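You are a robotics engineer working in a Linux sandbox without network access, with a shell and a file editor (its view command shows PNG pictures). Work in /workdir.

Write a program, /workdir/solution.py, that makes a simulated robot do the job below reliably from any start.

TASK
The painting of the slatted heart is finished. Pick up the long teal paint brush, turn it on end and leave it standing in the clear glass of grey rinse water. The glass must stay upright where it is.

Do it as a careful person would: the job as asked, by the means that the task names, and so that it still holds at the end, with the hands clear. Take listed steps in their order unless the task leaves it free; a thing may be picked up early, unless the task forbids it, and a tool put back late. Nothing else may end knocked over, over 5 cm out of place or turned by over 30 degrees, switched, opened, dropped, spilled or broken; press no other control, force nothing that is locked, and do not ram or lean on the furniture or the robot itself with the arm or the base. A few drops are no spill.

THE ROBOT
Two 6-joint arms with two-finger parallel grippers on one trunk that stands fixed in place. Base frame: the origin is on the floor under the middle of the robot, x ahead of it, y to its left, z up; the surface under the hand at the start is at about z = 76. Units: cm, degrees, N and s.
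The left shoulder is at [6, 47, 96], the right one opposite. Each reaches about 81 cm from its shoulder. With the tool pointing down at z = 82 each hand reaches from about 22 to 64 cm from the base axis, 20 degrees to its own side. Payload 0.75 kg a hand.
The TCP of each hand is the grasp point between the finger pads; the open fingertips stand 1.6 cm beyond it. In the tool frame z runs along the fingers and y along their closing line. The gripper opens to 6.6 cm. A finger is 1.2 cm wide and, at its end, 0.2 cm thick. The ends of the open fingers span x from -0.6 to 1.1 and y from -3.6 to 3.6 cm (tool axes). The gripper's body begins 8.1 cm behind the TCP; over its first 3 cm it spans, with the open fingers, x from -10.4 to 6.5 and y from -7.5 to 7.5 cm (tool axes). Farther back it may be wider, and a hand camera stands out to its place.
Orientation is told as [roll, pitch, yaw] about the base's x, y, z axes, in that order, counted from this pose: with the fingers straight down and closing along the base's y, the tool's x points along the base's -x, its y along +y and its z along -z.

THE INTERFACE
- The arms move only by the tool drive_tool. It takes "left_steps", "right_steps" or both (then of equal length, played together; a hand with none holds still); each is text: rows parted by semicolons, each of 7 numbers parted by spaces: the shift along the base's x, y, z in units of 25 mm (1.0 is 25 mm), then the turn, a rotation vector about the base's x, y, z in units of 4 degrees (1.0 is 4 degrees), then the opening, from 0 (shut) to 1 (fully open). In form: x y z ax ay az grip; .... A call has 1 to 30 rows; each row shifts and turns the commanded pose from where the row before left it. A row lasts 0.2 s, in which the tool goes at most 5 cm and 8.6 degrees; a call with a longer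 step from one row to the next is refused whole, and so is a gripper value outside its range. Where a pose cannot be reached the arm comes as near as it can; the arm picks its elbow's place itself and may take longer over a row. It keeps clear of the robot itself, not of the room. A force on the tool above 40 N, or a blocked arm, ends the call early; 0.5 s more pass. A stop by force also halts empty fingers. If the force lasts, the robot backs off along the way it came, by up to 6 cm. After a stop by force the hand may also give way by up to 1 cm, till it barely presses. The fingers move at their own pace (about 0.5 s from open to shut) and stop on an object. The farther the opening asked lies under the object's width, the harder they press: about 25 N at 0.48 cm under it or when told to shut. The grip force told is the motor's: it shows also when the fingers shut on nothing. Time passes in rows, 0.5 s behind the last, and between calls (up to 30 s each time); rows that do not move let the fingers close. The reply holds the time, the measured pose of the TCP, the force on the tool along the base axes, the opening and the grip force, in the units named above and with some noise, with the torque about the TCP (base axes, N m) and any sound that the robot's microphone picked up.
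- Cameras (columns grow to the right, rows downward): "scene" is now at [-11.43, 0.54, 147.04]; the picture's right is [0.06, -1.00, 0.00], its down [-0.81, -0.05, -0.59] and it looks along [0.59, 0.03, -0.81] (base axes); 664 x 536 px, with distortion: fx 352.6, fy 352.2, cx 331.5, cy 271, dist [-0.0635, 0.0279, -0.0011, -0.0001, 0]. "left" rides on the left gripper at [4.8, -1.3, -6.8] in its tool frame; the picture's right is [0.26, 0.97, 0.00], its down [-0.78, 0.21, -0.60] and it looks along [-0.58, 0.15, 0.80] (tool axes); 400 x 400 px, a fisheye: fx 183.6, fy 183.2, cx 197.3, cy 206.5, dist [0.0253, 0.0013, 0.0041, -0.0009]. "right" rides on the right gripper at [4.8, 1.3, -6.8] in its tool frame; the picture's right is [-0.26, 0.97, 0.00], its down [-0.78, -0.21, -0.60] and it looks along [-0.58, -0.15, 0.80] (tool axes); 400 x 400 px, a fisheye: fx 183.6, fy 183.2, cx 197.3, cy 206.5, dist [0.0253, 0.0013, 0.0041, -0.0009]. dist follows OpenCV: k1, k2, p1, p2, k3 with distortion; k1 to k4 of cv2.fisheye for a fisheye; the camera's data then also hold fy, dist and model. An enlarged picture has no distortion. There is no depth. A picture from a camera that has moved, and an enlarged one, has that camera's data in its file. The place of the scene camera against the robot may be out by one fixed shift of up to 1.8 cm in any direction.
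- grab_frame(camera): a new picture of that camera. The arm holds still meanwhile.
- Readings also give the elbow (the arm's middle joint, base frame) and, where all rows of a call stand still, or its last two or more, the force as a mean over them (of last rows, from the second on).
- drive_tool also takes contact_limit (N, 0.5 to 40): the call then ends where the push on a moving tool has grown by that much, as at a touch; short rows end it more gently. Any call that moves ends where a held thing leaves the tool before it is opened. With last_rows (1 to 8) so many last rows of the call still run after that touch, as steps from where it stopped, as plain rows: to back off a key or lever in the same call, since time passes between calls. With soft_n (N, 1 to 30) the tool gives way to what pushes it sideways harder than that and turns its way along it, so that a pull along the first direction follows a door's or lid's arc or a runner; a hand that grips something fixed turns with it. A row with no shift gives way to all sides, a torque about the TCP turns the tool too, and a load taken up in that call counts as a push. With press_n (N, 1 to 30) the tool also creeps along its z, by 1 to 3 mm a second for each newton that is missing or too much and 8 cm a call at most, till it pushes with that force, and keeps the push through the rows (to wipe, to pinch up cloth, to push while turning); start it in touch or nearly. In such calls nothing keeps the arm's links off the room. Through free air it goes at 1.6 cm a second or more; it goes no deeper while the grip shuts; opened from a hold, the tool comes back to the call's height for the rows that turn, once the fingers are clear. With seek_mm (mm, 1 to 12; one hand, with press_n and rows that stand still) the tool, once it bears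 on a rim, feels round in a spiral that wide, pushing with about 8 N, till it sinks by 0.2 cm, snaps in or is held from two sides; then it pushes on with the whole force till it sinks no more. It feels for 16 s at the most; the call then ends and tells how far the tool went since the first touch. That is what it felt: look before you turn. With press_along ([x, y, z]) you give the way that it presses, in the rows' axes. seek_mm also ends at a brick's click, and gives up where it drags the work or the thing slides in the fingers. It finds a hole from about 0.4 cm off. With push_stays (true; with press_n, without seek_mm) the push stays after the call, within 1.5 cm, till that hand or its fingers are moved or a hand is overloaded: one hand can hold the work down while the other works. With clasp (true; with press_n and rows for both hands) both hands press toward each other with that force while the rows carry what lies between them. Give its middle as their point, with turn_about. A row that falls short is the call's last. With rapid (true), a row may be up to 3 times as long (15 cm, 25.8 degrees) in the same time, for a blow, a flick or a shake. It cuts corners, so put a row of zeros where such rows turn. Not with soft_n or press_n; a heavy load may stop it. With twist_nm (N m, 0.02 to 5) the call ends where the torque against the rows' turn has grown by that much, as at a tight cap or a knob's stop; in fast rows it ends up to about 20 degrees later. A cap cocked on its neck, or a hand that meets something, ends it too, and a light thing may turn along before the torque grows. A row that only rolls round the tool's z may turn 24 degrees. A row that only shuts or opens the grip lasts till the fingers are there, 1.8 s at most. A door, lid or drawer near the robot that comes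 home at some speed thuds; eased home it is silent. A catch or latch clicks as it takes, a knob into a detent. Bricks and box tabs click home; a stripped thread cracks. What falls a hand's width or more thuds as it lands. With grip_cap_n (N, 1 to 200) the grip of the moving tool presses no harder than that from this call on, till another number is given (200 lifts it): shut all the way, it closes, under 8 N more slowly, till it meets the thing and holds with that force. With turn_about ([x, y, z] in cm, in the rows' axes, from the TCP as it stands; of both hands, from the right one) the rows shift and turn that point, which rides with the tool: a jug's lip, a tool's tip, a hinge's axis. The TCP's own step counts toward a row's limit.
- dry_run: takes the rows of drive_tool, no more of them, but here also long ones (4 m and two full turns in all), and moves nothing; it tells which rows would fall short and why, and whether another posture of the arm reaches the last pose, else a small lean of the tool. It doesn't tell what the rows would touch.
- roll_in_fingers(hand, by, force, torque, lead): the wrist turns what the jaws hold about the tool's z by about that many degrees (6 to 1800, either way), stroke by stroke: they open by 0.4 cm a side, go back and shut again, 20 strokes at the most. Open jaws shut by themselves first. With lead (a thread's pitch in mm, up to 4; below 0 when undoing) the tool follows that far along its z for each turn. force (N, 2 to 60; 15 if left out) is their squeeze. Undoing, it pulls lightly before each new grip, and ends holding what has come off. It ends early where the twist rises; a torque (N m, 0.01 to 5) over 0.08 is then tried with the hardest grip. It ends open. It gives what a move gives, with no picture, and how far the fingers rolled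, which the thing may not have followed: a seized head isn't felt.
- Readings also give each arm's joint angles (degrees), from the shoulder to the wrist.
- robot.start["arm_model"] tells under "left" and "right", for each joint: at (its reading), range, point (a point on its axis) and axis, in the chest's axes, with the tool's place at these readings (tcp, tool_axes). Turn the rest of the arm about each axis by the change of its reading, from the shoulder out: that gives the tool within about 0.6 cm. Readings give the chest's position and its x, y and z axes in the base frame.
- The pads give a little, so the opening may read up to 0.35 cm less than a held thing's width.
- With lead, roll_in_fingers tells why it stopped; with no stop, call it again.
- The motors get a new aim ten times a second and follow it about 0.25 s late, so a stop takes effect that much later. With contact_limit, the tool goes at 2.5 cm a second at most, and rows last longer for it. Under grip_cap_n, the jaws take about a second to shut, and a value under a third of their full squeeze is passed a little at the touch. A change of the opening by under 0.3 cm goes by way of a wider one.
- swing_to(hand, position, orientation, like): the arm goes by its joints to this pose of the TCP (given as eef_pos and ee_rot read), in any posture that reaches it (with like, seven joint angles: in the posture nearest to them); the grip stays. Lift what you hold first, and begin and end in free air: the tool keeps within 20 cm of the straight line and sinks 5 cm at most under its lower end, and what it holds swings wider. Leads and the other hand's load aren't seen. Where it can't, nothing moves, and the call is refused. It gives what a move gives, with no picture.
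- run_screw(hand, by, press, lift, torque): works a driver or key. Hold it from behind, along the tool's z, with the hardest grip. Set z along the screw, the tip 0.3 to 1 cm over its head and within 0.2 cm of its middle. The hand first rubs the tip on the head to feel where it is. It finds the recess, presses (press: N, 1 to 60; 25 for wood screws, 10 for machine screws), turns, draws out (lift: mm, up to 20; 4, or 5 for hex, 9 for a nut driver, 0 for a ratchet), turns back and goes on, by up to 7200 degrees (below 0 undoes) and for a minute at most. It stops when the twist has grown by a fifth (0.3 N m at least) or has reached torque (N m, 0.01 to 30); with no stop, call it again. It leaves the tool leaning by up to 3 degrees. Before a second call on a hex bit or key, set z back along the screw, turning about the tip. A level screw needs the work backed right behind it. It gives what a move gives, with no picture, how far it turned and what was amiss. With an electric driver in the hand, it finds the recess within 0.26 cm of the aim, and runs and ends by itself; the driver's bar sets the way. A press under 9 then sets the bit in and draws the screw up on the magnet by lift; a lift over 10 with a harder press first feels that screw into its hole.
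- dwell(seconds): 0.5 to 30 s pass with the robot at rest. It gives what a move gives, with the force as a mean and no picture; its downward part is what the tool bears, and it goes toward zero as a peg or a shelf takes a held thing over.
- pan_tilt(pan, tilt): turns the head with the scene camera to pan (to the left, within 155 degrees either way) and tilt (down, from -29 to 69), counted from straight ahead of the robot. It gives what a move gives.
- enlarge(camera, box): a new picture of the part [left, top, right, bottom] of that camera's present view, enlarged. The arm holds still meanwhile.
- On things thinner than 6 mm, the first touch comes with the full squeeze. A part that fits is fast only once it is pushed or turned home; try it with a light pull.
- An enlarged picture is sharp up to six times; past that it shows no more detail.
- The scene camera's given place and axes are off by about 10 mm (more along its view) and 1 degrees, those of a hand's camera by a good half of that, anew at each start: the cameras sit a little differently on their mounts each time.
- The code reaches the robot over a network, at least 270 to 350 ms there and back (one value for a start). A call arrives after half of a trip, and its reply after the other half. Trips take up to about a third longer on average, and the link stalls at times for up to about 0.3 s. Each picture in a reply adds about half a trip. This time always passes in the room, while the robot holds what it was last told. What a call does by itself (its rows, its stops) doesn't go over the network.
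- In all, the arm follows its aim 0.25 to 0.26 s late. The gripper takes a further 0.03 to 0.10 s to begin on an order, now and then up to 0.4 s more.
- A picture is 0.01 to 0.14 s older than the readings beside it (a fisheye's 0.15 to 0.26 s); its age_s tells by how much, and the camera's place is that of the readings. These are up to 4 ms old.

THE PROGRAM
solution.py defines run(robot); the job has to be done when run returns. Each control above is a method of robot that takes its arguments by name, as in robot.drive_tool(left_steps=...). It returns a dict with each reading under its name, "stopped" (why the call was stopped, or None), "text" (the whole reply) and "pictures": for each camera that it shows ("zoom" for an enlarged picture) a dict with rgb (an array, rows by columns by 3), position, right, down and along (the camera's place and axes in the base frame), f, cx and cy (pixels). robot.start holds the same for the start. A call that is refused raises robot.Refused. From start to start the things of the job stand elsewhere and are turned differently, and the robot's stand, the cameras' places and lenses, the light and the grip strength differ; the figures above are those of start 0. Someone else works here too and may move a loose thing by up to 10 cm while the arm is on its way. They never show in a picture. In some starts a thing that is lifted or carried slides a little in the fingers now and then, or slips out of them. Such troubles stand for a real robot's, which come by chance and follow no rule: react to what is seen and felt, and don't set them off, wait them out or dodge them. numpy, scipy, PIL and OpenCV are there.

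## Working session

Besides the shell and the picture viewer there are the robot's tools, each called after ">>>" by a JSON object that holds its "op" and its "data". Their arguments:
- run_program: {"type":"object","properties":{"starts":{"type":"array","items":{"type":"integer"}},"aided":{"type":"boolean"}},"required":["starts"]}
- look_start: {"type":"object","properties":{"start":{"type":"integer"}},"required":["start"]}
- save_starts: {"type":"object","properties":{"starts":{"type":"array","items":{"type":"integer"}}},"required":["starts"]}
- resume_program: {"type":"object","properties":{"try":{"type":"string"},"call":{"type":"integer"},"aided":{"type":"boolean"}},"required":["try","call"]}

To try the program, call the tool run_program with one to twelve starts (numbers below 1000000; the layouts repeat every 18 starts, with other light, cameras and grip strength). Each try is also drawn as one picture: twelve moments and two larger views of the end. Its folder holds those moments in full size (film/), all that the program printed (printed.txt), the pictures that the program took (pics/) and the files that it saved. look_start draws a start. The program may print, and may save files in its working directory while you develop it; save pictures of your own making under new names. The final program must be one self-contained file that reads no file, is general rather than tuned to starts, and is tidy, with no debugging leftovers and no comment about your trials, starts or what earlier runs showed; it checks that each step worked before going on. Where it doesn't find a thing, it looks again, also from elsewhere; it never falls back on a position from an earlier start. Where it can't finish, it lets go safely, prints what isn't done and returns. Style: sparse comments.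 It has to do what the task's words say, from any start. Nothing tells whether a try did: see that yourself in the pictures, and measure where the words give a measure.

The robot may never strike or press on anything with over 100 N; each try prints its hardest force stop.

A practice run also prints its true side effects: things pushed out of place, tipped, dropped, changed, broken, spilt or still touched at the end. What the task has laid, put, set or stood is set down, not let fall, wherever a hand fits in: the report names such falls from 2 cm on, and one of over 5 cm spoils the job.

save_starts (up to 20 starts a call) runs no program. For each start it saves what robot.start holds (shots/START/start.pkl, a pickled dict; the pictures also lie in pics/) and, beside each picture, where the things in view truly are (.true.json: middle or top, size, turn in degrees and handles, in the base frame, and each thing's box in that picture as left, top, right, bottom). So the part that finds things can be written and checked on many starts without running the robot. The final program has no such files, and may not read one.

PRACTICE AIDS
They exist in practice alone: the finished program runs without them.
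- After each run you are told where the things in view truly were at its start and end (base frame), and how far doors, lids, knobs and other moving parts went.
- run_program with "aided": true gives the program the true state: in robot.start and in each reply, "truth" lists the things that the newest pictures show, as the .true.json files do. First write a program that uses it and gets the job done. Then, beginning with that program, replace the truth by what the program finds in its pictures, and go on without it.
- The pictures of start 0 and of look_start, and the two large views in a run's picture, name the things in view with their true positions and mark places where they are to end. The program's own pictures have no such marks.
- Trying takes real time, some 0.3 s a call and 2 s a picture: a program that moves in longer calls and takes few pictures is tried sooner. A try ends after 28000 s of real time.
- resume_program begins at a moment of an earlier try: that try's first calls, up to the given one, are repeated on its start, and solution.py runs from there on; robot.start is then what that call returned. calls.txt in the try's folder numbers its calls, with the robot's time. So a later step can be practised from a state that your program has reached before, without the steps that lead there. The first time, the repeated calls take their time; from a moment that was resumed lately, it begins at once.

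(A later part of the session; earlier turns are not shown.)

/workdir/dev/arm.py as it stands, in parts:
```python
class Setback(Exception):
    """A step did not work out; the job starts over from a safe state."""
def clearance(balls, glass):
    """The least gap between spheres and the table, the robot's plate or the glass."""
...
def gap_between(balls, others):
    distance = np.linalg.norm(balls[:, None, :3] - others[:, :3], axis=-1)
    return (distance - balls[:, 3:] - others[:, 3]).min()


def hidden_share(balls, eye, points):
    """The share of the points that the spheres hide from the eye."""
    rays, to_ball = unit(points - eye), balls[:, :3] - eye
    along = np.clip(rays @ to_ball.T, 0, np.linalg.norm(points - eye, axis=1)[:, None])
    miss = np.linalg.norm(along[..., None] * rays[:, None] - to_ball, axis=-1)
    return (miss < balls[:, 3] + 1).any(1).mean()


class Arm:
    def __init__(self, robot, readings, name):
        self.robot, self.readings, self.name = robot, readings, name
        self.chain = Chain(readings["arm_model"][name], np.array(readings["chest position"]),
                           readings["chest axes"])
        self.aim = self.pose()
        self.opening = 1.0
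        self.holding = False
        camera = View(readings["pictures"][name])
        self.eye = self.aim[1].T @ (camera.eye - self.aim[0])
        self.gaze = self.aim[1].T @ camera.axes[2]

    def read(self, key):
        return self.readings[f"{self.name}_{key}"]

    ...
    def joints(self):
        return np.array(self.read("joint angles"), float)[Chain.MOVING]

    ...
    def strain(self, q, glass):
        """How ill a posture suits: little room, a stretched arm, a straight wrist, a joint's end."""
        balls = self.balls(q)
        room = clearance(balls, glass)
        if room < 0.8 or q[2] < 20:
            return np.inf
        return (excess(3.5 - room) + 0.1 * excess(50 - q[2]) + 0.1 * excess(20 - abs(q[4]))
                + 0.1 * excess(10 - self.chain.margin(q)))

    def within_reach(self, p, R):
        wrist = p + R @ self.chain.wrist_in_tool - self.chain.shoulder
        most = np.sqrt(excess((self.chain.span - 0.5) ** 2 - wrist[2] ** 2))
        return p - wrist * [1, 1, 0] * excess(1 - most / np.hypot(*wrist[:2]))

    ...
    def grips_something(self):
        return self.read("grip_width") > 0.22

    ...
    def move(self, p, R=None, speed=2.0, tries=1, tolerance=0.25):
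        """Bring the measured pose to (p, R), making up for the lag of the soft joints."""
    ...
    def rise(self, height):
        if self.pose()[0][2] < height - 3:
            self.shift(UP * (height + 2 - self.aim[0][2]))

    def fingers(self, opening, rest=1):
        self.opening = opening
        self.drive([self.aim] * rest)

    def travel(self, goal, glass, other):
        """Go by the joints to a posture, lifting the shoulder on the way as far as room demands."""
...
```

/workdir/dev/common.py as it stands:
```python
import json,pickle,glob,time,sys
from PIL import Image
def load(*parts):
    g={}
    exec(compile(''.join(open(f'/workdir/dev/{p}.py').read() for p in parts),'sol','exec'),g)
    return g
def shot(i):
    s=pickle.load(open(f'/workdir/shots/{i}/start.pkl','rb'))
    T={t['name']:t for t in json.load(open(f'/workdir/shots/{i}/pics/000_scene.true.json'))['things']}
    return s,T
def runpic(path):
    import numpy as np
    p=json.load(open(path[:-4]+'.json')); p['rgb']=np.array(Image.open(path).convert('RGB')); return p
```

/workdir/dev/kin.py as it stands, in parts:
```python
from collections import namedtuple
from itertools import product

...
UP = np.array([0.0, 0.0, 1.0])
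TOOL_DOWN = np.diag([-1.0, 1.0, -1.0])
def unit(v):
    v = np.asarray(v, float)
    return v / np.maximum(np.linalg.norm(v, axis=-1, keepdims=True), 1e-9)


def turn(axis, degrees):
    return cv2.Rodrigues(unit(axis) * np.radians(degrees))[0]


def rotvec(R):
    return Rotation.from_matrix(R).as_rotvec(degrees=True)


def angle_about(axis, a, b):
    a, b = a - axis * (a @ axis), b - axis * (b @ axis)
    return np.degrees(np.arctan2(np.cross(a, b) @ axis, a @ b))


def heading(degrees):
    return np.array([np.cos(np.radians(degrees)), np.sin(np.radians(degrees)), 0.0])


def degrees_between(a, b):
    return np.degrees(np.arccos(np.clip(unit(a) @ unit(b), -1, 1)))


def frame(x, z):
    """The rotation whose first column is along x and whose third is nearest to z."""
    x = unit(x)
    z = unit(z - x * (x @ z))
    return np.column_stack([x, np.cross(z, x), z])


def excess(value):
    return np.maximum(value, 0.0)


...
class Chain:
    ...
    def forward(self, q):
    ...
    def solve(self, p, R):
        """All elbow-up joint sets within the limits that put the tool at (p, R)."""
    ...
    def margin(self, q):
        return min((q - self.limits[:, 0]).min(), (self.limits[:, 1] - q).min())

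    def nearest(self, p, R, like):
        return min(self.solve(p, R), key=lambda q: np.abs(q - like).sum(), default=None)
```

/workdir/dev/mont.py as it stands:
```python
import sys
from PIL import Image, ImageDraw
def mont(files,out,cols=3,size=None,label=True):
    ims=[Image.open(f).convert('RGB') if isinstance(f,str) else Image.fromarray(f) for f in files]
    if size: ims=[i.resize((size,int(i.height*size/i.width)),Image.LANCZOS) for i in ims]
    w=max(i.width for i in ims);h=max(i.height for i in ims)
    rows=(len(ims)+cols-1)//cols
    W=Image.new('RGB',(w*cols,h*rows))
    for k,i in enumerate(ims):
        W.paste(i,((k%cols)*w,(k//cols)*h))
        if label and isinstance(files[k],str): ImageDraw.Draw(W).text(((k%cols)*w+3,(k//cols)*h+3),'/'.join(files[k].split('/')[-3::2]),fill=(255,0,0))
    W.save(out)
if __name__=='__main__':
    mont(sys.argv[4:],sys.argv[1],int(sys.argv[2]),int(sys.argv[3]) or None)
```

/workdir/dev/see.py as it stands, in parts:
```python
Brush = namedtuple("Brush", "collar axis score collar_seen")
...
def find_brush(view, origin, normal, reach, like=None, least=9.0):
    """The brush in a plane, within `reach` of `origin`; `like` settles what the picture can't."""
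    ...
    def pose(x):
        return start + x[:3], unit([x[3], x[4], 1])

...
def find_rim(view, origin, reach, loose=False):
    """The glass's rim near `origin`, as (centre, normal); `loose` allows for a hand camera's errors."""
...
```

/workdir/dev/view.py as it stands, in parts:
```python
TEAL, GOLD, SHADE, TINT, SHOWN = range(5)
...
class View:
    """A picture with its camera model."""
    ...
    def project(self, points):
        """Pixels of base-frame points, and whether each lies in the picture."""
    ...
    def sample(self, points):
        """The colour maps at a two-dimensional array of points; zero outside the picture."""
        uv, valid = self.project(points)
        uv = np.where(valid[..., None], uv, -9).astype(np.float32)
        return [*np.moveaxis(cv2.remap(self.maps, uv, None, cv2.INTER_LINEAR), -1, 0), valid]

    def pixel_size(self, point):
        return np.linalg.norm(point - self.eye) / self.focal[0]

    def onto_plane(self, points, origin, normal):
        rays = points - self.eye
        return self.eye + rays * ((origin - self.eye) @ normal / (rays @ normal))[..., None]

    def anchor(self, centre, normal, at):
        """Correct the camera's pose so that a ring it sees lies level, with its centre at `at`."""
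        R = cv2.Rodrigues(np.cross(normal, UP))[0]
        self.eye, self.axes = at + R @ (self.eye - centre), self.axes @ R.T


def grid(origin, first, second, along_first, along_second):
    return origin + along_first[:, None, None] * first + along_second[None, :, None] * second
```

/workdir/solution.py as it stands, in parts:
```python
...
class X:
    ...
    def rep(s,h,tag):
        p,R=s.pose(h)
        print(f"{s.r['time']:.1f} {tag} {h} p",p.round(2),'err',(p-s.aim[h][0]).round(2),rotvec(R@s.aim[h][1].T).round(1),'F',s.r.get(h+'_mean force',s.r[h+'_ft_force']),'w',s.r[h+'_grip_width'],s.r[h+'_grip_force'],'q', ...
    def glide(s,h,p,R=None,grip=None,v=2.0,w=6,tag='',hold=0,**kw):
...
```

```bash
cd /workdir; cat > dev/plan.py <<'E'


Hold = namedtuple("Hold", "axis length")
Placing = namedtuple("Placing", "cost R lean hover")


def tip_in_tool(hold):
    return GRIP_POINT + hold.length * hold.axis


def fresh_hold(slant):
    return Hold(turn(LEFT, -slant[0]) @ AHEAD, GRIP_AT)


def grasp_pose(arm, brush, slant, like=None):
    """(p, R, q) of the grip on a lying brush, a little askew if the wrist's range demands it."""
    for skew in (0, 4, -4, 8, -8, 12, -12):
        R = frame(turn(UP, skew) @ brush.axis, -UP) @ turn(AHEAD, slant[1]) @ turn(LEFT, slant[0])
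        p = brush.collar - (GRIP_AT - COLLAR) * brush.axis - R @ GRIP_POINT
        for q in arm.chain.solve(p, R):
            near = abs(q[3]) < 120 if like is None else np.abs(q - like).max() < 60
            if near and arm.chain.margin(q) > (7 if like is None else 3):
                return p, R, q
    return None, None, None


def plan_grasps(arm, brush, glass):
    """For each pitch of the hand, the best (cost, slant, posture) that grips the lying brush."""
    for pitch in (0, 12, -12, 24, -24):
        options = []
        for roll in (0, 7, -7, 13, -13):
            q = grasp_pose(arm, brush, (pitch, roll))[2]
            if q is not None:
                cost = 0.04 * abs(pitch) + 0.12 * abs(roll) + arm.strain(q, glass)
                options.append((cost, (pitch, roll), q))
        best = min(options, key=lambda option: option[0], default=(np.inf,))
        if best[0] < np.inf:
            yield best


def tip_goal(glass, lean, height):
    return glass - TIP_OFFSET * lean + height * UP


def landmarks(glass, lean):
    """What a camera has to see: the rim, and the brush where it passes the rim."""
    ring = [glass + RIM_RADIUS * heading(a) for a in range(0, 360, 45)]
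    return np.array(ring + [glass + 2 * lean + h * (UP + 0.35 * lean) for h in range(-2, 3)])


def plan_placing(arm, hold, glass, scene_eye, like):
    """The best way for the hand to lean the brush in the glass; its cost is infinite if none."""
    outward = angle_about(UP, AHEAD, glass - arm.chain.shoulder)
    in_hand = frame(hold.axis, np.cross(hold.axis, LEFT))
    best = Placing(np.inf, None, None, None)
    for swing, side in product((0, 20, -20, 40, -40), (-90, 90, -115, 115, -145, 145, 180, -60, 60)):
        lean = heading(outward + swing + side)
        axis = turn(np.cross(UP, lean), LEAN) @ -UP
        R = frame(axis, heading(outward + swing)) @ in_hand.T
        cost = (0.005 * abs(swing) + abs(np.cos(np.radians(side)))
                + 0.1 * excess(35 - degrees_between(axis, glass - scene_eye)))
        if cost >= best.cost:
            continue
        low, high = (tip_goal(glass, lean, h) - R @ tip_in_tool(hold) for h in (-GLASS_DEPTH, HOVER))
        for q in arm.chain.solve(low, R):
            hover = arm.chain.nearest(high, R, q)
            if hover is None or np.abs(hover - q).max() > 70:
                continue
            total = (cost + arm.strain(q, glass) + 0.5 * arm.strain(hover, glass)
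                     + 5 * hidden_share(arm.balls(q), scene_eye, landmarks(glass, lean))
                     + 0.004 * np.abs(hover - like).sum())
            if total < best.cost:
                best = Placing(total, R, lean, hover)
    return best


def plan_watching(arm, holder, placing, glass, scene_eye, avoid=()):
    """A posture from which the free hand's camera sees the glass across the scene camera's view."""
    high = holder.balls(placing.hover)
    held = np.vstack([high, high - [0, 0, HOVER + GLASS_DEPTH, 0]])
    swept = np.vstack([held, [*holder.chain.forward(placing.hover)[0], GRIP_AT]])
    marks = landmarks(glass, placing.lean)
    best, least = None, np.inf
    for bearing, distance in product(range(0, 360, 15), (28, 34, 42)):
        eye = glass + distance * heading(bearing) + (6 + 0.4 * distance) * UP
        R = frame(glass + 15 * UP - eye, UP) @ frame(arm.gaze, np.cross(arm.gaze, LEFT)).T
        along = unit((glass - scene_eye) * [1, 1, 0]) @ heading(bearing)
        cost = 4 * along ** 2 + 0.08 * distance + 5 * hidden_share(held, eye, marks)
        for q in arm.chain.solve(eye - R @ arm.eye, R):
            balls = arm.balls(q)
            room = gap_between(balls, swept)
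            total = (cost + arm.strain(q, glass) + 0.5 * excess(7 - room) + 0.01 * abs(q[3])
                     + 5 * hidden_share(balls, scene_eye, marks)
                     + sum(3 * excess(1 - np.abs(q - tried).max() / 30) for tried in avoid))
            if room > 2 and total < least:
                best, least = q, total
    return best
E
cat > /tmp/t3.py <<'E'
import sys; sys.path.insert(0,'dev')
from common import *
import numpy as np
g=load('kin','const','view','see','arm','plan'); globals().update(g)
np.set_printoptions(precision=1,suppress=True,linewidth=200)
I=lambda q:np.round(q).astype(int).tolist()
for i in range(18):
    s,T=shot(i); A={h:Arm(None,s,h) for h in('left','right')}
    B=np.array(T['teal flat brush']['centre']);u=heading(T['teal flat brush']['yaw']);G=np.array(T['rinse glass']['centre']);G[2]=RIM
    b=Brush(B+5.95*u,u,0,True); eye=np.array([-11,0.7,148.]); t=time.time(); O=[]
    for h in A:
      for c,sl,q in plan_grasps(A[h],b,G):
            P=plan_placing(A[h],fresh_hold(sl),G,eye,q); O.append((c+P.cost,c,h,sl,P,q))
    O.sort(key=lambda o:o[0]); tot,c,h,tilt,P,q=O[0]
    o=A['left' if h=='right' else 'right']
    print(i,f'{time.time()-t:.1f}s',h,tilt,f'{c:.1f} {P.cost:.1f}',I(q),end=' ')
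    if P.R is None: print('none'); continue
    q=plan_watching(o,A[h],P,G,eye); p,R=o.chain.forward(q)[:2]
    print('hover',I(P.hover),'lean',P.lean[:2],'z',P.R[:,2],'watch',I(q),I(p+R@o.eye-G),R[:,2])
E
python3 /tmp/t3.py
```

```text
0 0.8s right (0, 0) 0.0 1.7 [23, 41, 84, 0, 55, 111] hover [53, 44, 62, -18, -16, 37] lean [ 0.8 -0.5] z [0.5 0.8 0. ] watch [-7, -1, 114, 52, 76, -107] [-7, 27, 17] [ 0.1 -0.8 -0.6]
1 1.0s right (0, 0) 0.0 1.3 [45, 41, 84, 0, 55, 86] hover [54, 33, 81, -13, -25, 32] lean [ 0.9 -0.5] z [0.5 0.9 0. ] watch [-1, -9, 123, 53, 71, -105] [-7, 27, 17] [ 0.1 -0.8 -0.6]
2 1.1s right (0, 0) 0.0 1.3 [43, 36, 94, 0, 50, -141] hover [48, 37, 80, 136, 45, -123] lean [ 0.8 -0.6] z [0.2 1.  0.1] watch [0, -11, 125, 54, 71, -104] [-7, 27, 17] [ 0.1 -0.8 -0.6]
3 0.9s right (0, 0) 0.0 1.1 [44, 36, 94, 0, 50, -20] hover [55, 28, 96, -2, -42, 20] lean [ 0.6 -0.8] z [0.5 0.8 0.1] watch [4, -11, 125, 55, 67, -102] [-7, 27, 17] [ 0.1 -0.8 -0.6]
4 1.7s right (12, 0) 0.5 1.0 [61, 44, 79, -9, 66, -40] hover [55, 47, 47, 77, 38, -62] lean [ 1. -0.] z [-0.   1.  -0.2] watch [-20, -45, 149, 51, 81, -99] [-14, 24, 17] [ 0.3 -0.7 -0.6]
5 1.9s right (0, 0) 0.0 1.3 [57, 35, 96, 0, 49, -97] hover [46, 28, 96, 139, 51, -128] lean [ 0.8 -0.6] z [0.2 1.  0.1] watch [11, -15, 129, 55, 63, -98] [-7, 27, 17] [ 0.1 -0.8 -0.6]
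6 1.1s right (12, 0) 0.5 1.0 [49, 26, 115, 5, 27, 164] hover [56, 16, 100, -41, -19, 57] lean [ 0.9 -0.4] z [ 0.4  0.9 -0.2] watch [13, -25, 137, 55, 62, -96] [-7, 27, 17] [ 0.1 -0.8 -0.6]
7 1.8s right (0, 0) 0.0 1.3 [53, 35, 96, 0, 49, -21] hover [53, 35, 77, -13, -23, 32] lean [ 0.8 -0.5] z [ 0.5  0.8 -0. ] watch [0, -4, 117, 53, 71, -104] [-7, 27, 17] [ 0.1 -0.8 -0.6]
8 1.9s right (0, 0) 0.0 1.3 [57, 39, 88, 0, 53, -55] hover [52, 28, 97, -2, -43, 20] lean [ 0.5 -0.9] z [0.6 0.8 0.1] watch [5, 10, 99, 51, 80, -107] [0, 28, 17] [-0.1 -0.8 -0.6]
9 1.1s left (0, 0) 0.0 1.7 [55, 34, 98, 0, 48, -154] hover [-2, 8, 130, 137, 65, -134] lean [0.2 1. ] z [ 0.8 -0.6  0.1] watch [42, 26, 64, 33, 60, -50] [-11, -41, 23] [ 0.1  0.7 -0.7]
10 1.1s right (12, 0) 0.5 1.0 [35, 45, 77, 14, 54, 106] hover [55, 17, 100, -41, -19, 57] lean [ 0.9 -0.5] z [ 0.4  0.9 -0.2] watch [14, -22, 135, 55, 61, -95] [-7, 27, 17] [ 0.1 -0.8 -0.6]
11 1.5s right (0, 0) 0.0 1.1 [54, 29, 107, 0, 44, -42] hover [55, 28, 96, -2, -42, 20] lean [ 0.6 -0.8] z [0.6 0.8 0.1] watch [5, -10, 124, 55, 67, -101] [-7, 27, 17] [ 0.1 -0.8 -0.6]
12 0.9s right (0, 0) 0.0 1.5 [40, 42, 81, 0, 57, 130] hover [46, 36, 82, -44, -46, 56] lean [ 0.8 -0.6] z [0.2 1.  0.1] watch [3, -8, 122, 54, 68, -102] [-7, 27, 17] [ 0.1 -0.8 -0.6]
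13 1.3s right (0, 0) 0.0 1.5 [44, 22, 121, 0, 37, -164] hover [47, 30, 93, 138, 51, -127] lean [ 0.8 -0.6] z [0.2 1.  0.1] watch [9, -15, 129, 55, 64, -99] [-7, 27, 17] [ 0.1 -0.8 -0.6]
14 0.9s right (-12, 7) 2.0 3.3 [41, 59, 49, 5, 59, -51] hover [34, 39, 84, 129, 72, -117] lean [ 0.9 -0.4] z [0.1 0.9 0.3] watch [19, -2, 116, 56, 57, -92] [-7, 27, 17] [ 0.1 -0.8 -0.6]
15 1.3s right (0, 0) 0.0 1.5 [46, 36, 94, 0, 50, 127] hover [52, 32, 83, -13, -25, 31] lean [ 0.8 -0.5] z [0.5 0.8 0. ] watch [3, -5, 118, 54, 69, -102] [-7, 27, 17] [ 0.1 -0.8 -0.6]
16 1.1s right (12, 0) 0.5 0.8 [38, 36, 95, 16, 51, 78] hover [64, 14, 104, -39, -20, 55] lean [ 1.  -0.3] z [ 0.2  1.  -0.2] watch [68, -63, 154, 2, 40, -2] [-14, 24, 17] [ 0.3 -0.7 -0.6]
17 0.5s right (12, 0) 0.5 4.9 [49, 23, 121, 10, 25, 150] hover [67, 53, 47, -6, -14, 17] lean [ 0.2 -1. ] z [0.4 0.9 0.1] watch [-44, -26, 138, 45, 92, -120] [-14, 24, 17] [ 0.3 -0.7 -0.6]
```

```bash
cd /workdir; sed -i 's/excess(3.5 - room)/excess(2.8 - room)/' dev/arm.py; sed -i 's/0.04 \* abs(pitch)/0.06 * abs(pitch)/' dev/plan.py
cat >> dev/see.py <<'E'


def sight_planes(view, brush):
    """Normals of the plane through the eye and the brush, and of the one across its collar."""
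    ray = unit(brush.collar - view.eye)
    normal = unit(np.cross(ray, brush.axis))
    return normal, np.cross(normal, ray)


def find_raised_brush(view, like, plane=None):
    """The brush in the air near `like`, or anywhere in the plane with the normal `plane`."""
    middle = like.collar - 6 * like.axis
    ray = unit(middle - view.eye)
    normals = [unit(ray - like.axis * (ray @ like.axis))]
    if plane is not None and abs(plane @ ray) > 0.25:
        normals.append(plane)
    found = [find_brush(view, middle, normal, 17, like, least=6.0) for normal in normals]
    return max(filter(None, found), key=lambda b: b.score, default=None)


def is_bare_table(view, brush):
    side = np.cross(UP, brush.axis)
    maps = view.sample(grid(brush.collar, brush.axis, side, np.arange(-22, 10, 0.5), np.arange(-5, 5, 0.5)))
    bare = (maps[SHADE] > 0.7 * np.percentile(maps[SHADE], 80)) & (maps[SHADE] > 0.55) & (maps[TINT] < 0.1)
    return (bare | (maps[TEAL] > 0.03)).mean() > 0.96
E
cat > dev/job.py <<'E'


class Job:
    def __init__(self, robot):
        self.robot = robot
        self.readings = dict(robot.start)
        self.arms = [Arm(robot, self.readings, name) for name in ("left", "right")]
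        self.arm, self.free = self.arms
        self.scene = View(robot.start["pictures"]["scene"])
        self.scene_error = np.zeros(3)
        self.glass = None
        self.hold = None
        self.in_glass = False

    def look(self, camera):
        view = View(self.robot.grab_frame(camera=camera)["pictures"][camera])
        if camera == "scene":
            view.eye -= self.scene_error
            self.scene = view
        return view

    def look_closely(self, camera, whole, point, radius):
        """An enlarged picture of what lies round a point in the camera's `whole` view."""
        middle = whole.project(point)[0]
        half = radius / whole.pixel_size(point)
        box = np.clip([middle - half, middle + half], 0, whole.size)
        if (box[1] - box[0]).min() < 20:
            return whole
        reply = self.robot.enlarge(camera=camera, box=[int(v) for v in box.ravel()])
        view = View(reply["pictures"]["zoom"])
        view.eye = whole.eye.copy()
        return view

    def turn_head(self, pan, tilt):
        if np.abs(np.subtract(self.readings["head pan, tilt"], (pan, tilt))).max() > 2:
            self.readings.update(self.robot.pan_tilt(pan=pan, tilt=tilt))

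    def other(self, arm):
        return self.arms[arm is self.arms[0]]

    def go_above(self, arm, x, aside):
        p = np.array([x, aside * np.sign(arm.chain.shoulder[1]), 106.0])
        if np.linalg.norm(arm.pose()[0] - p) > 4:
            arm.rise(104)
            arm.travel(arm.chain.nearest(p, TOOL_DOWN, arm.chain.zero), self.glass, self.other(arm))

    def park(self):
        for arm in self.arms:
            self.go_above(arm, 33, 40)

    def table_views(self):
        """Views of the table, from the plainest to the most roundabout."""
        self.turn_head(5, 48)
        yield self.look("scene")
        for x, y in product((32, 52), (-24, 0, 24)):
            yield self.look_closely("scene", self.scene, np.array([x, y, TABLE]), 26)
        for pan in (-25, 30):
            self.turn_head(pan, 55)
            yield self.look("scene")
        self.turn_head(5, 48)
        self.look("scene")
        for arm, (x, aside) in product(self.arms[::-1], ((32, 22), (30, 2), (44, 14))):
            self.go_above(arm, x, aside)
            yield self.look(arm.name)
            self.go_above(arm, 33, 40)

    def survey(self):
        """Find the glass and the lying brush."""
        self.park()
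        brush = glass = None
        for view in self.table_views():
            brush = brush or find_brush(view, np.array([42, 0, LYING]), UP, 55)
            if glass is None and (rim := find_rim(view, np.array([42, 5, RIM]), 42, view.fisheye)):
                glass = view.onto_plane(rim[0], RIM * UP, UP)
            if brush and glass is not None:
                break
        else:
            raise Setback("the brush is not to be seen" if glass is not None else "the glass is not to be seen")
        self.park()
        self.glass = glass
        dbg_survey(self, brush)  # dbg
        return brush

    def choices(self, brush):
        """(cost, cost of the grasp alone, arm, slant) for each way to grip the brush."""
        for arm in self.arms:
            for cost, slant, q in plan_grasps(arm, brush, self.glass):
                placing = plan_placing(arm, fresh_hold(slant), self.glass, self.scene.eye, q)
                yield cost + placing.cost, cost, arm, slant

    def approach(self, brush, slant):
        """Bring the open fingers down to the brush, looking again at each stage."""
        arm = self.arm
        p, R, q = grasp_pose(arm, brush, slant)
        high = arm.chain.nearest(arm.within_reach(p - 14 * R[:, 2], R), R, q)
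        arm.opening = 0.7
        arm.travel(q if high is None else high, self.glass, self.free)
        for leeway, height, opening in ((7.0, 5.0, 0.6), (3.0, 1.3, 0.5), (2.0, 1.3, 0.5)):
            seen = find_brush(self.look(arm.name), brush.collar - 6 * brush.axis, UP, 20, brush, least=5.0)
            dbg_brush(self, brush, seen)  # dbg
            if not seen or degrees_between(seen.axis, brush.axis) > 20:
                raise Setback("the brush is not where it was")
            shift = (seen.collar - 9 * seen.axis) - (brush.collar - 9 * brush.axis)
            if np.linalg.norm(shift) > leeway:
                raise Setback("the brush is not where it was")
            brush, self.glass, self.scene_error = seen, self.glass + shift, self.scene_error - shift
            p, R, q = grasp_pose(arm, brush, slant, arm.joints())
            if q is None or clearance(arm.balls(q), self.glass) < 0.3:
                raise Setback("no room to grip the brush this way")
            arm.opening = opening
            arm.move(p - height * R[:, 2], R, tries=2, tolerance=0.35)
        return brush

    def touch_table(self):
        """Feel for the table in small steps, then take the load off the fingertips."""
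        arm = self.arm
        lag = arm.pose()[0][2] - arm.aim[0][2]
        while arm.aim[0][2] + lag > TABLE - 0.8:
            before = arm.pose()[0][2]
            arm.shift(-0.35 * UP, speed=0.2, rest=1)
            z = arm.pose()[0][2]
            if before - z >= 0.12:
                lag = max(lag, min(z - arm.aim[0][2], -0.1))
            elif z < TABLE + 2.7 and z - arm.aim[0][2] - lag > 0.3:
                break
        arm.shift(UP * (z - lag + 0.3 - arm.aim[0][2]), rest=1)

    def pick(self, brush, slant):
        arm = self.arm
        brush = self.approach(brush, slant)
        self.touch_table()
        seen = find_brush(self.look(arm.name), brush.collar - 9 * brush.axis, UP, 12, brush, least=4.0)
        dbg_brush(self, brush, seen)  # dbg
        p, R = arm.pose()
        if not seen or abs((p + R @ GRIP_POINT - seen.collar) @ np.cross(UP, seen.axis)) > 1.3:
            raise Setback("the brush is not between the fingers")
        for _ in range(3):
            arm.fingers(0.24)
            if slant[1]:
                self.touch_table()
            arm.fingers(0.0)
            if arm.read("grip_force") > 9:
                break
        if not 0.35 < arm.read("grip_width") < 1.1:
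            raise Setback("the fingers missed the brush")
        arm.holding, self.hold = True, fresh_hold(slant)
        arm.shift(5 * UP, speed=1.0)

    def held_brush(self):
        p, R = self.arm.pose()
        axis = R @ self.hold.axis
        return Brush(p + R @ tip_in_tool(self.hold) - COLLAR * axis, axis, 0.0, False)

    def sight(self, camera, whole, like, plane=None):
        """(view, brush) from one camera, with the view set right by the glass's rim; or None."""
        focus = 0.5 * (self.glass + like.collar - 3 * like.axis)
        radius = 12 + 0.3 * np.linalg.norm(like.collar - self.glass)
        for view in (self.look_closely(camera, whole, focus, radius), None):
            view = view or self.look(camera)
            rim = find_rim(view, self.glass, 7 if view.focal[0] > whole.focal[0] else 15, whole.fisheye)
            if rim:
                view = view.anchored(*rim, self.glass)
                brush = find_raised_brush(view, like, plane)
                dbg_sight(self, camera, view, rim, brush)  # dbg
                if brush:
                    return view, brush
        return None

    def measure(self):
        """Update the hold and the glass's place from both cameras; how many of them saw both."""
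        p, R = self.arm.pose()
        like = self.held_brush()
        sights = [self.sight("scene", self.scene, like, R[:, 1]),
                  self.sight(self.free.name, self.watcher, like, R[:, 1])]
        sights = [s for s in sights if s]
        pivot = np.arctan2(self.hold.axis[2], self.hold.axis[0])

        def unpack(x):
            return Hold(unit([np.cos(x[0]), x[1], np.sin(x[0])]), x[2]), x[3:]

        def misses(x):
            hold, shift = unpack(x)
            axis = R @ hold.axis
            collar = p + R @ tip_in_tool(hold) - COLLAR * axis - shift
            terms = [(x[0] - pivot) / 0.7, x[1] / 0.06, (x[2] - self.hold.length) / 1.2,
                     *shift[:2] / 4, (self.glass[2] + shift[2] - RIM) / 0.8]
            for view, brush in sights:
                along, across = sight_planes(view, brush)
                terms += [(collar - view.eye) @ along / 0.15, axis @ along / 0.02,
                          (collar - view.eye) @ across / (0.2 if brush.collar_seen else 1.0)]
            return terms

        fit = min((least_squares(misses, [pivot + more, 0, self.hold.length, 0, 0, 0])
                   for more in (0.0, 0.9)), key=lambda f: f.cost)
        dbg('  fit cost', round(fit.cost, 1), 'n', len(sights))  # dbg
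        if fit.cost > 25:
            return 0
        self.hold, shift = unpack(fit.x)
        dbg_measure(self, shift)  # dbg
        self.glass, self.scene_error = self.glass + shift, self.scene_error - shift
        self.scene.eye += shift
        return len(sights)

    def post_watcher(self, placing):
        q = plan_watching(self.free, self.arm, placing, self.glass, self.scene.eye, self.lookouts)
        if q is None:
            raise Setback("the free hand cannot get a view of the glass")
        self.lookouts.append(q)
        self.free.travel(q, self.glass, self.arm)
        self.watcher = self.look(self.free.name)

    def tip_error(self, placing, height):
        p, R = self.arm.pose()
        return tip_goal(self.glass, placing.lean, height) - p - R @ tip_in_tool(self.hold)

    def lean_error(self, placing):
        wanted = turn(np.cross(UP, placing.lean), LEAN) @ -UP
        return degrees_between(self.held_brush().axis, wanted)

    def hover(self):
        """Turn the brush on end and bring it over the middle of the glass."""
        arm, placing = self.arm, None
        arm.rise(102)
        for _ in range(10):
            if placing is None or self.lean_error(placing) > 8:
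                placing = plan_placing(arm, self.hold, self.glass, self.scene.eye, arm.joints())
                if placing.R is None:
                    raise Setback("the glass is out of reach with the brush held this way")
                if not self.lookouts:
                    self.post_watcher(placing)
                arm.travel(placing.hover, self.glass, self.free)
            axis = self.held_brush().axis
            wanted = turn(np.cross(UP, placing.lean), LEAN) @ -UP
            R = cv2.Rodrigues(np.cross(axis, wanted))[0] @ arm.pose()[1]
            arm.move(tip_goal(self.glass, placing.lean, HOVER - 2) - R @ tip_in_tool(self.hold), R, tries=2)
            if self.measure() < 2:
                if self.lean_error(placing) <= 8:
                    self.post_watcher(placing)
            elif self.lean_error(placing) < 4 and np.linalg.norm(self.tip_error(placing, HOVER - 2)) < 1.5:
                return placing
        raise Setback("the brush could not be lined up with the glass")

    def lower(self, placing):
        """Lower the bristles to the floor of the glass; False if the brush must be lined up anew."""
        arm = self.arm
        for height in (1.0, -2.5, 2.5 - GLASS_DEPTH, 0.3 - GLASS_DEPTH):
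            for _ in range(3):
                arm.move(arm.pose()[0] + self.tip_error(placing, height), speed=0.8, tries=3, tolerance=0.2)
                seen = self.measure()
                error = self.tip_error(placing, height)
                if self.lean_error(placing) > 9 or np.hypot(*error[:2]) > 2.5 or (height > 0 and seen < 2):
                    return False
                if np.hypot(*error[:2]) < 0.8 and error[2] > -0.5:
                    break
            self.in_glass = True
        return True

    def let_go(self, lean):
        arm = self.arm
        arm.holding = False
        for opening in (0.2, 0.35, 0.55, 0.8, 1.0):
            arm.fingers(opening, rest=2)
        _, R = arm.pose()
        back = -R[:, 2] + UP * excess(0.2 + R[2, 2])
        arm.shift(1.2 * R[:, 1] * (R[:, 1] @ lean), speed=0.6)
        arm.shift(12 * unit(back), speed=1.2)
        arm.rise(106)
        self.in_glass = False

    def stands_in_glass(self, lean):
        """Whether two views show the brush rising steeply from inside the rim."""
        axis = turn(np.cross(UP, lean), 32) @ -UP
        like = Brush(self.glass + 3.2 * lean + 3 * axis, axis, 0.0, False)
        for _ in range(3):
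            sights = [self.sight("scene", self.scene, like), self.sight(self.free.name, self.watcher, like)]
            if all(sights):
                normals = np.array([sight_planes(*s)[0] for s in sights])
                offsets = [n @ (view.eye - self.glass) for n, (view, _) in zip(normals, sights)]
                crossing = np.linalg.lstsq(normals[:, :2], offsets, rcond=None)[0]
                axis = unit(np.cross(*normals))
                dbg('final crossing', crossing.round(2), 'lean', np.degrees(np.arccos(abs(axis[2]))).round(1))  # dbg
                if np.hypot(*crossing) < RIM_RADIUS + 0.5 and abs(axis[2]) > 0.65:
                    return True
        return False

    def stand_in_glass(self):
        self.lookouts = []
        for _ in range(3):
            placing = self.hover()
            if self.lower(placing):
                self.let_go(placing.lean)
                return self.stands_in_glass(placing.lean)
            self.arm.rise(106)
            self.in_glass = False
        raise Setback("the brush could not be lowered into the glass")

    def lay_down(self):
        raise NotImplementedError

    def recover(self):
        """Get to a state with both hands empty, open and raised."""
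        arm = self.arm
        if arm.holding and arm.grips_something():
            self.lay_down()
        arm.holding = False
        arm.fingers(max(arm.opening, 0.5))
        arm.rise(104)
        arm.fingers(1.0)

    def attempt(self):
        brush = self.survey()
        choices = list(self.choices(brush))
        if not choices:
            raise Setback("the brush lies out of reach")
        cost, _, self.arm, slant = min(choices, key=lambda c: (c[0], c[1]))
        self.free = self.other(self.arm)
        dbg('plan', self.arm.name, slant, cost)  # dbg
        self.pick(brush, slant)
        if cost == np.inf:
            raise Setback("the brush has to be laid nearer to the other hand")
        if not self.stand_in_glass():
            raise Setback("the brush is not seen standing in the glass")


def run(robot):
    robot = dbg_wrap(robot)  # dbg
    job = Job(robot)
    for _ in range(8):
        try:
            job.attempt()
            print("The brush stands in the glass.")
            return
        except (Setback, robot.Refused) as trouble:
            print(f"Setback: {trouble}")
            job.recover()
    print("Not done: the brush does not stand in the glass.")
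E
python3 - <<'E'
s=open('/workdir/dev/view.py').read()
s=s.replace('''    def anchor(self, centre, normal, at):
        """Correct the camera's pose so that a ring it sees lies level, with its centre at `at`."""
        R = cv2.Rodrigues(np.cross(normal, UP))[0]
        self.eye, self.axes = at + R @ (self.eye - centre), self.axes @ R.T
''','''    def anchored(self, centre, normal, at):
        """This view, moved so that a ring that it shows lies level with its centre at `at`."""
        R = cv2.Rodrigues(np.cross(normal, UP))[0]
        view = copy(self)
        view.eye, view.axes = at + R @ (self.eye - centre), self.axes @ R.T
        return view
''')
open('/workdir/dev/view.py','w').write(s)
E
sed -i 's/^from itertools import product$/from copy import copy\nfrom itertools import product/' dev/kin.py
cat > dev/dbg.py <<'E'


import pickle
np.set_printoptions(precision=2, suppress=True, linewidth=200)
DBG = {'truth': {}, 'time': 0.0, 'calls': 0, 'pics': 0}
class _Wrap:
    def __init__(s, robot): s._r = robot; s.start = robot.start; s.Refused = robot.Refused; s._note(robot.start)
    def _note(s, r):
        for t in r.get('truth', []) or []: DBG['truth'][t['name']] = t
        DBG['time'] = r.get('time', DBG['time'])
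    def __getattr__(s, name):
        def call(**kw):
            r = getattr(s._r, name)(**kw); DBG['calls'] += 1; s._note(r); return r
        return call
def dbg_wrap(robot): return _Wrap(robot)
def dbg(*a): print(f"[{DBG['calls']} {DBG['time']:.0f}s]", *a)
def dbg_move(arm):
    p, R = arm.pose()
    dbg('   mv', arm.name, p, 'lag', p - arm.aim[0], rotvec(R @ arm.aim[1].T).round(0), 'F', arm.read('ft_force'), 'w', arm.read('grip_width'), arm.read('grip_force'), arm.joints().round().astype(int).tolist(), arm.readings['stopped'] or '')
def _true():
    T = DBG['truth']
    return T.get('teal flat brush'), T.get('rinse glass')
def dbg_survey(job, b):
    B, G = _true(); dbg('survey brush', b.collar - 5.95 * b.axis, round(angle_about(UP, AHEAD, b.axis)), round(float(b.score), 1), 'glass', job.glass, B and (B['centre'], B['yaw']), G and G['centre'])
def dbg_brush(job, old, b):
    B, G = _true(); p, R = job.arm.pose()
    if not b: return dbg('hand look: none', B and (B['centre'], B['yaw']))
    dbg('hand look', b.collar - 5.95 * b.axis, round(angle_about(UP, AHEAD, b.axis), 1), 'score', round(float(b.score), 1), b.collar_seen, 'lateral', round((p + R @ GRIP_POINT - b.collar) @ np.cross(UP, b.axis), 2), B and (B['centre'], B['yaw']))
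def dbg_sight(job, cam, view, rim, b):
    dbg('  sight', cam, 'f', round(view.focal[0]), 'rim', rim[0] - job.glass, rim[1][:2], b and (round(float(b.score), 1), bool(b.collar_seen)))
def dbg_measure(job, shift):
    B, G = _true(); b = job.held_brush(); g = job.glass + shift
    o = ''
    if B and G:
        o = f"centre err {(b.collar - 5.95 * b.axis - g) - (np.array(B['centre']) - [*G['centre'][:2], RIM])} foot {B['foot_top_z']} glass {G['centre']} {G['tilt']}"
    dbg('measure tip', b.collar + COLLAR * b.axis - g, 'axis', b.axis, 'hold', job.hold.axis, round(job.hold.length, 2), 'G', g, o)
E
cat > dev/build.py <<'E'
import sys
final='final' in sys.argv
parts=['kin','const','view','see','arm','plan','job']+([] if final else ['dbg'])
s=''.join(open(f'/workdir/dev/{p}.py').read() for p in parts)
if final: s=''.join(l for l in s.splitlines(True) if not l.rstrip().endswith('# dbg'))
compile(s,'solution.py','exec')
open('/workdir/solution.py','w').write(s); print(len(s.splitlines()),'lines')
E
python3 dev/build.py
```

```text
1025 lines
```

>>> {"op": "run_program", "data": {"starts": [3], "aided": true}}

```text
start 3: the program ran to its end; ended at 239 s after 148 calls; force stops 0; side effects: teal brush was dragged, not carried; picture: runs/017_start3/film.png
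truly, at the start (base frame, cm): teal flat brush middle [37.0, -18.7, 76.4], turned -116.0 degrees; rinse glass middle [40.3, 10.6, 80.6], turned 13.0 degrees; pine plaque middle [58.0, 22.0, 76.6], turned -90.0 degrees; fine brush middle [59.9, 9.1, 76.4], turned -2.0 degrees; small wooden heart middle [52.9, 36.0, 76.3], turned -80.0 degrees; wide brush middle [61.0, 4.6, 76.5], turned 2.0 degrees
truly, at the end (base frame, cm): teal flat brush middle [36.6, -25.0, 76.4], turned -118.0 degrees; rinse glass middle [40.3, 10.6, 80.6], turned 13.0 degrees; small wooden heart middle [52.9, 36.0, 76.3], turned -80.0 degrees; wooden star middle [59.3, 42.6, 76.3], turned -70.0 degrees; slatted wooden heart middle [67.9, -26.8, 76.4], turned 154.0 degrees; pine plaque middle [58.0, 22.0, 76.6], turned -90.0 degrees; wooden tag middle [66.0, 37.0, 76.3], turned -102.0 degrees; paint-stained paper middle [68.7, -36.3, 76.0]
(0, 0) 1.0694499973592246
[131 212s] travel right lift 0 rows 12 room [5.0, 5.0, 5.0, 5.0, 5.0, 5.0] [ 36.83  13.42 100.5   -0.02  66.12 -26.63]
[132 219s]    mv right [ 37.88 -23.44  91.95] lag [-0.28 -0.51  0.3 ] [ 0.  1. -0.] F [-9.8, -8.8, 0.0] w 4.61 0.1 [36, 13, 101, 1, 67, -27] 
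[133 219s] hand look [ 37.99 -25.8   76.4 ] -111.0 score 19.7 True lateral -0.98 ([36.6, -25.0, 76.4], -118.0)
[134 221s]    mv right [ 39.48 -22.28  82.93] lag [-0.07 -0.31  0.58] [ 1.  1. -0.] F [2.3, 1.5, 5.6] w 3.96 0.1 [36, 24, 104, 0, 52, -33] 
[135 222s]    mv right [ 39.31 -22.41  82.61] lag [-0.02 -0.23  0.54] [ 1.  1. -0.] F [3.2, 0.8, 6.3] w 3.96 0.1 [36, 24, 104, 0, 52, -33] 
[136 222s] hand look [ 37.49 -25.16  76.4 ] -110.4 score 16.0 True lateral 0.75 ([36.6, -25.0, 76.4], -118.0)
[137 224s]    mv right [ 38.77 -22.1   79.04] lag [ 0.02 -0.5   0.63] [1. 1. 0.] F [2.8, 0.9, 4.9] w 3.31 0.0 [37, 28, 105, 0, 47, -32] 
[138 224s] hand look [ 36.96 -25.94  76.4 ] -109.8 score 15.1 False lateral 0.4 ([36.6, -25.0, 76.4], -118.0)
[139 226s]    mv right [ 37.82 -22.78  78.14] lag [-0.32 -0.68 -0.18] [-0.  2. -0.] F [8.1, 6.0, -1.3] w 3.31 0.1 [37, 28, 108, 0, 45, -33] 
[140 227s]    mv right [ 37.85 -22.73  78.3 ] lag [-0.64 -0.8  -0.83] [-1.  2.  0.] F [9.0, 5.4, -6.3] w 3.31 0.0 [37, 28, 108, 0, 45, -33] 
[141 228s]    mv right [ 38.05 -22.51  78.42] lag [-0.44 -0.58 -0.36] [-0.  2. -0.] F [6.3, 3.2, -1.8] w 3.31 0.0 [37, 28, 108, 0, 45, -33] 
[142 230s]    mv right [ 37.89 -22.57  78.65] lag [-0.6  -0.64 -0.9 ] [-0.  2. -0.] F [7.8, 5.3, -8.4] w 3.31 0.1 [38, 28, 108, 0, 45, -33] 
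[143 230s] hand look [ 37.27 -24.67  76.4 ] -109.5 score 14.8 True lateral -0.12 ([36.6, -25.0, 76.4], -118.0)
[144 232s]    mv right [ 37.77 -22.67  78.67] lag [-0.72 -0.74 -0.88] [-0.  2.  0.] F [0.2, 0.0, -8.3] w 1.62 0.1 [38, 28, 108, 0, 46, -33] 
[145 233s]    mv right [ 37.77 -22.64  78.7 ] lag [-0.72 -0.71 -0.85] [-0.  2. -0.] F [6.5, 5.3, -6.5] w 0.0 26.4 [38, 27, 108, 0, 46, -33] 
Setback: the fingers missed the brush
[146 234s]    mv right [ 37.79 -22.56  78.7 ] lag [-0.7  -0.63 -0.85] [-0.  2. -0.] F [6.5, 5.7, -5.8] w 3.3 0.2 [38, 27, 108, 0, 46, -33] 
[147 238s]    mv right [ 38.46 -21.99 105.06] lag [-0.03 -0.06 -0.94] [-0.  2.  0.] F [-1.3, -1.2, -7.6] w 3.3 0.0 [38, 10, 79, 0, 92, -33] 
[148 239s]    mv right [ 38.53 -22.05 105.29] lag [ 0.04 -0.12 -0.71] [-0.  2.  0.] F [1.3, -0.1, -4.6] w 6.6 0.2 [38, 10, 78, 0, 92, -33] 
Not done: the brush does not stand in the glass.
```

```bash
cd /workdir; head -48 runs/017_start3/printed.txt | cut -c1-190; grep -c Setback runs/017_start3/printed.txt; grep Setback runs/017_start3/printed.txt; ls runs/017_start3/pics | grep png | head -14; python3 dev/mont.py /tmp/m.png 4 400 $(ls runs/017_start3/pics/*right.png | sed -n 2,9p)
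```

```text
[0 0s] travel left lift 0 rows 14 room [5.0, 5.0, 5.0, 5.0, 5.0, 5.0] [ 14.52 -15.15 106.18   0.01  89.01  14.47]
[1 4s]    mv left [ 33.27  39.89 106.14] lag [ 0.27 -0.11  0.14] [-0.  1.  0.] F [13.0, -3.9, 7.3] w 6.6 0.2 [14, -14, 105, 1, 90, 14] 
[1 4s] travel right lift 0 rows 12 room [5.0, 5.0, 5.0, 5.0, 5.0, 5.0] [ 14.55 -15.16 106.17   0.01  89.03  14.5 ]
[2 8s]    mv right [ 33.15 -39.87 106.11] lag [0.15 0.13 0.11] [ 0.  1. -0.] F [11.6, 3.3, 6.3] w 6.61 0.0 [14, -14, 105, 0, 90, 15] 
[4 9s] survey brush [ 34.64 -16.47  76.4 ] -114 17.6 glass [37.51 11.9  85.1 ] ([37.0, -18.7, 76.4], -116.0) [40.3, 10.6, 80.6]
[4 9s] plan right (0, 0) 1.0173217401428913
[4 9s] travel right lift 0 rows 16 room [5.0, 5.0, 5.0, 5.0, 5.0, 5.0] [ 48.28  22.34  86.84  -0.02  70.87 -17.27]
[5 16s]    mv right [ 35.73 -13.88  91.89] lag [-0.38 -0.64  0.24] [ 0.  1. -1.] F [-9.7, -11.0, 0.3] w 4.61 0.1 [48, 21, 88, 1, 71, -17] 
[6 16s] hand look [ 38.96 -19.25  76.4 ] -108.7 score 20.3 True lateral -4.81 ([37.0, -18.7, 76.4], -116.0)
[7 19s]    mv right [ 40.33 -15.46  82.74] lag [-0.15 -0.21  0.33] [ 1.  1. -0.] F [1.0, 0.9, 5.1] w 3.99 0.1 [42, 32, 90, 0, 58, -30] 
[8 20s]    mv right [ 39.98 -15.98  82.17] lag [-0.28 -0.3  -0.15] [0. 2. 0.] F [5.3, 5.9, 1.9] w 3.99 0.1 [42, 32, 91, 0, 58, -29] 
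[9 20s] hand look [ 38.93 -24.18  76.4 ] -107.6 score 14.9 False lateral -1.5 ([37.4, -24.6, 76.6], -115.0)
Setback: the brush is not where it was
[10 21s]    mv right [ 40.01 -16.02  82.12] lag [-0.25 -0.34 -0.2 ] [0. 2. 0.] F [4.6, 4.3, 1.5] w 3.99 0.1 [42, 32, 91, 0, 58, -29] 
[11 25s]    mv right [ 40.28 -15.56 104.81] lag [ 0.02  0.12 -1.19] [-0.  2.  0.] F [-4.9, -3.1, -7.3] w 3.99 0.1 [42, 23, 60, 0, 98, -29] 
[12 26s]    mv right [ 40.33 -15.61 105.06] lag [ 0.07  0.07 -0.94] [-1.  2.  0.] F [-2.3, -1.6, -4.2] w 6.6 0.0 [42, 23, 60, 0, 99, -29] 
[12 26s] travel right lift 0 rows 12 room [5.0, 5.0, 5.0, 5.0, 5.0, 5.0] [ 14.55 -15.16 106.17   0.01  89.03  14.5 ]
[13 29s]    mv right [ 33.13 -40.06 106.16] lag [ 0.13 -0.06  0.16] [0. 1. 0.] F [10.2, 3.5, 5.4] w 6.6 0.0 [14, -14, 105, 0, 90, 13] 
[14 29s] survey brush [ 38.28 -25.03  76.4 ] -117 17.7 glass [41.55  9.24 85.1 ] ([36.5, -25.0, 76.4], -118.0) [40.3, 10.6, 80.6]
[14 29s] plan right (0, 0) 1.0699153838697923
[14 29s] travel right lift 0 rows 12 room [5.0, 5.0, 5.0, 5.0, 5.0, 5.0] [ 36.6   16.9   95.3   -0.02  67.83 -26.82]
[15 35s]    mv right [ 39.49 -22.57  91.94] lag [-0.38 -0.71  0.29] [ 0.  1. -1.] F [-10.9, -8.7, -0.8] w 4.59 0.1 [36, 16, 96, 1, 69, -28] 
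[16 35s] hand look [ 38.09 -25.92  76.4 ] -111.4 score 19.9 True lateral 0.05 ([36.5, -25.0, 76.4], -118.0)
[17 38s]    mv right [ 39.79 -22.27  83.  ] lag [ 0.01 -0.37  0.64] [ 1.  1. -1.] F [3.7, 1.3, 5.0] w 3.98 0.1 [36, 24, 103, 0, 52, -32] 
[18 39s]    mv right [ 39.39 -22.47  82.57] lag [ 0.01 -0.23  0.56] [ 1.  1. -0.] F [2.1, 1.7, 5.2] w 3.98 0.0 [36, 24, 104, 0, 52, -33] 
[19 39s] hand look [ 37.48 -25.15  76.4 ] -110.5 score 15.9 True lateral 0.86 ([36.5, -25.0, 76.4], -118.0)
[20 41s]    mv right [ 38.73 -21.92  78.96] lag [ 0.02 -0.33  0.57] [ 1.  1. -0.] F [3.4, 1.3, 5.0] w 3.3 0.0 [37, 28, 105, 0, 47, -32] 
[21 41s] hand look [ 36.96 -25.83  76.4 ] -109.9 score 15.1 False lateral 0.34 ([36.5, -25.0, 76.4], -118.0)
[22 42s]    mv right [ 37.86 -22.57  78.19] lag [-0.28 -0.41 -0.19] [-0.  2. -0.] F [8.1, 5.6, -1.7] w 3.3 0.0 [38, 28, 107, 0, 46, -32] 
[23 43s]    mv right [ 37.79 -22.61  78.26] lag [-0.65 -0.53 -0.88] [-1.  2. -0.] F [10.9, 9.2, -5.8] w 3.3 0.1 [38, 28, 108, 0, 45, -33] 
[24 45s]    mv right [ 37.92 -22.54  78.28] lag [-0.52 -0.46 -0.51] [-0.  2. -0.] F [7.9, 5.9, -2.8] w 3.3 0.1 [38, 28, 108, 0, 44, -33] 
[25 46s]    mv right [ 37.8  -22.63  78.48] lag [-0.64 -0.55 -0.98] [-0.  2.  0.] F [7.9, 7.1, -8.3] w 3.3 0.1 [38, 28, 108, 0, 45, -33] 
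[26 46s] hand look [ 37.16 -24.68  76.4 ] -109.6 score 14.7 True lateral -0.09 ([36.5, -25.0, 76.4], -118.0)
[27 48s]    mv right [ 37.68 -22.71  78.53] lag [-0.76 -0.63 -0.93] [-1.  3. -0.] F [3.6, 3.7, -8.1] w 1.57 0.1 [38, 28, 108, 0, 46, -33] 
[28 49s]    mv right [ 37.79 -22.77  78.57] lag [-0.65 -0.69 -0.89] [-0.  2.  0.] F [9.3, 6.9, -5.2] w 0.01 26.0 [37, 27, 108, 0, 45, -33] 
Setback: the fingers missed the brush
[29 50s]    mv right [ 37.83 -22.82  78.58] lag [-0.61 -0.74 -0.88] [-1.  2.  0.] F [5.3, 3.3, -7.3] w 3.31 0.1 [37, 27, 108, 0, 45, -33] 
[30 54s]    mv right [ 38.39 -22.13 104.75] lag [-0.05 -0.05 -1.25] [-1.  3.  0.] F [0.8, -0.1, -7.2] w 3.31 0.0 [38, 10, 79, 0, 92, -33] 
[31 55s]    mv right [ 38.38 -22.11 104.99] lag [-0.06 -0.03 -1.01] [-1.  2.  0.] F [-0.4, -0.2, -7.5] w 6.62 0.0 [38, 10, 79, 0, 92, -33] 
[31 55s] travel right lift 0 rows 12 room [5.0, 5.0, 5.0, 5.0, 5.0, 5.0] [ 14.55 -15.16 106.17   0.01  89.03  14.5 ]
[32 59s]    mv right [ 33.15 -40.23 106.13] lag [ 0.15 -0.23  0.13] [0. 1. 0.] F [11.2, 3.5, 6.0] w 6.62 0.0 [14, -15, 105, 0, 90, 13] 
[33 59s] survey brush [ 36.61 -25.7   76.4 ] -117 17.8 glass [39.9   8.58 85.1 ] ([36.5, -25.0, 76.4], -118.0) [40.3, 10.6, 80.6]
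[33 59s] plan right (0, 0) 1.0728011441931418
[33 59s] travel right lift 0 rows 12 room [5.0, 5.0, 5.0, 5.0, 5.0, 5.0] [ 37.24  13.89  99.81  -0.02  66.34 -26.11]
[34 64s]    mv right [ 37.87 -23.25  92.06] lag [-0.33 -0.72  0.41] [ 0.  1. -1.] F [-10.0, -7.8, -1.0] w 4.62 0.0 [36, 13, 100, 1, 67, -27] 
[35 64s] hand look [ 37.99 -25.78  76.4 ] -111.2 score 19.7 True lateral -1.05 ([36.5, -25.0, 76.4], -118.0)
[36 67s]    mv right [ 39.59 -22.08  82.97] lag [-0.02 -0.33  0.73] [ 1.  1. -0.] F [3.3, 1.7, 5.6] w 4.01 0.1 [36, 24, 103, 0, 53, -33] 
[37 68s]    mv right [ 39.23 -22.31  82.55] lag [-0.06 -0.17  0.63] [ 1.  1. -0.] F [3.0, 2.8, 4.7] w 4.01 0.0 [37, 24, 104, 0, 52, -33] 
8
Setback: the brush is not where it was
Setback: the fingers missed the brush
Setback: the fingers missed the brush
Setback: the fingers missed the brush
Setback: the fingers missed the brush
Setback: the fingers missed the brush
Setback: the fingers missed the brush
Setback: the fingers missed the brush
000_left.png
000_right.png
000_scene.png
005_scene.png
008_right.png
011_right.png
018_scene.png
021_right.png
024_right.png
027_right.png
033_right.png
041_scene.png
044_right.png
047_right.png
```

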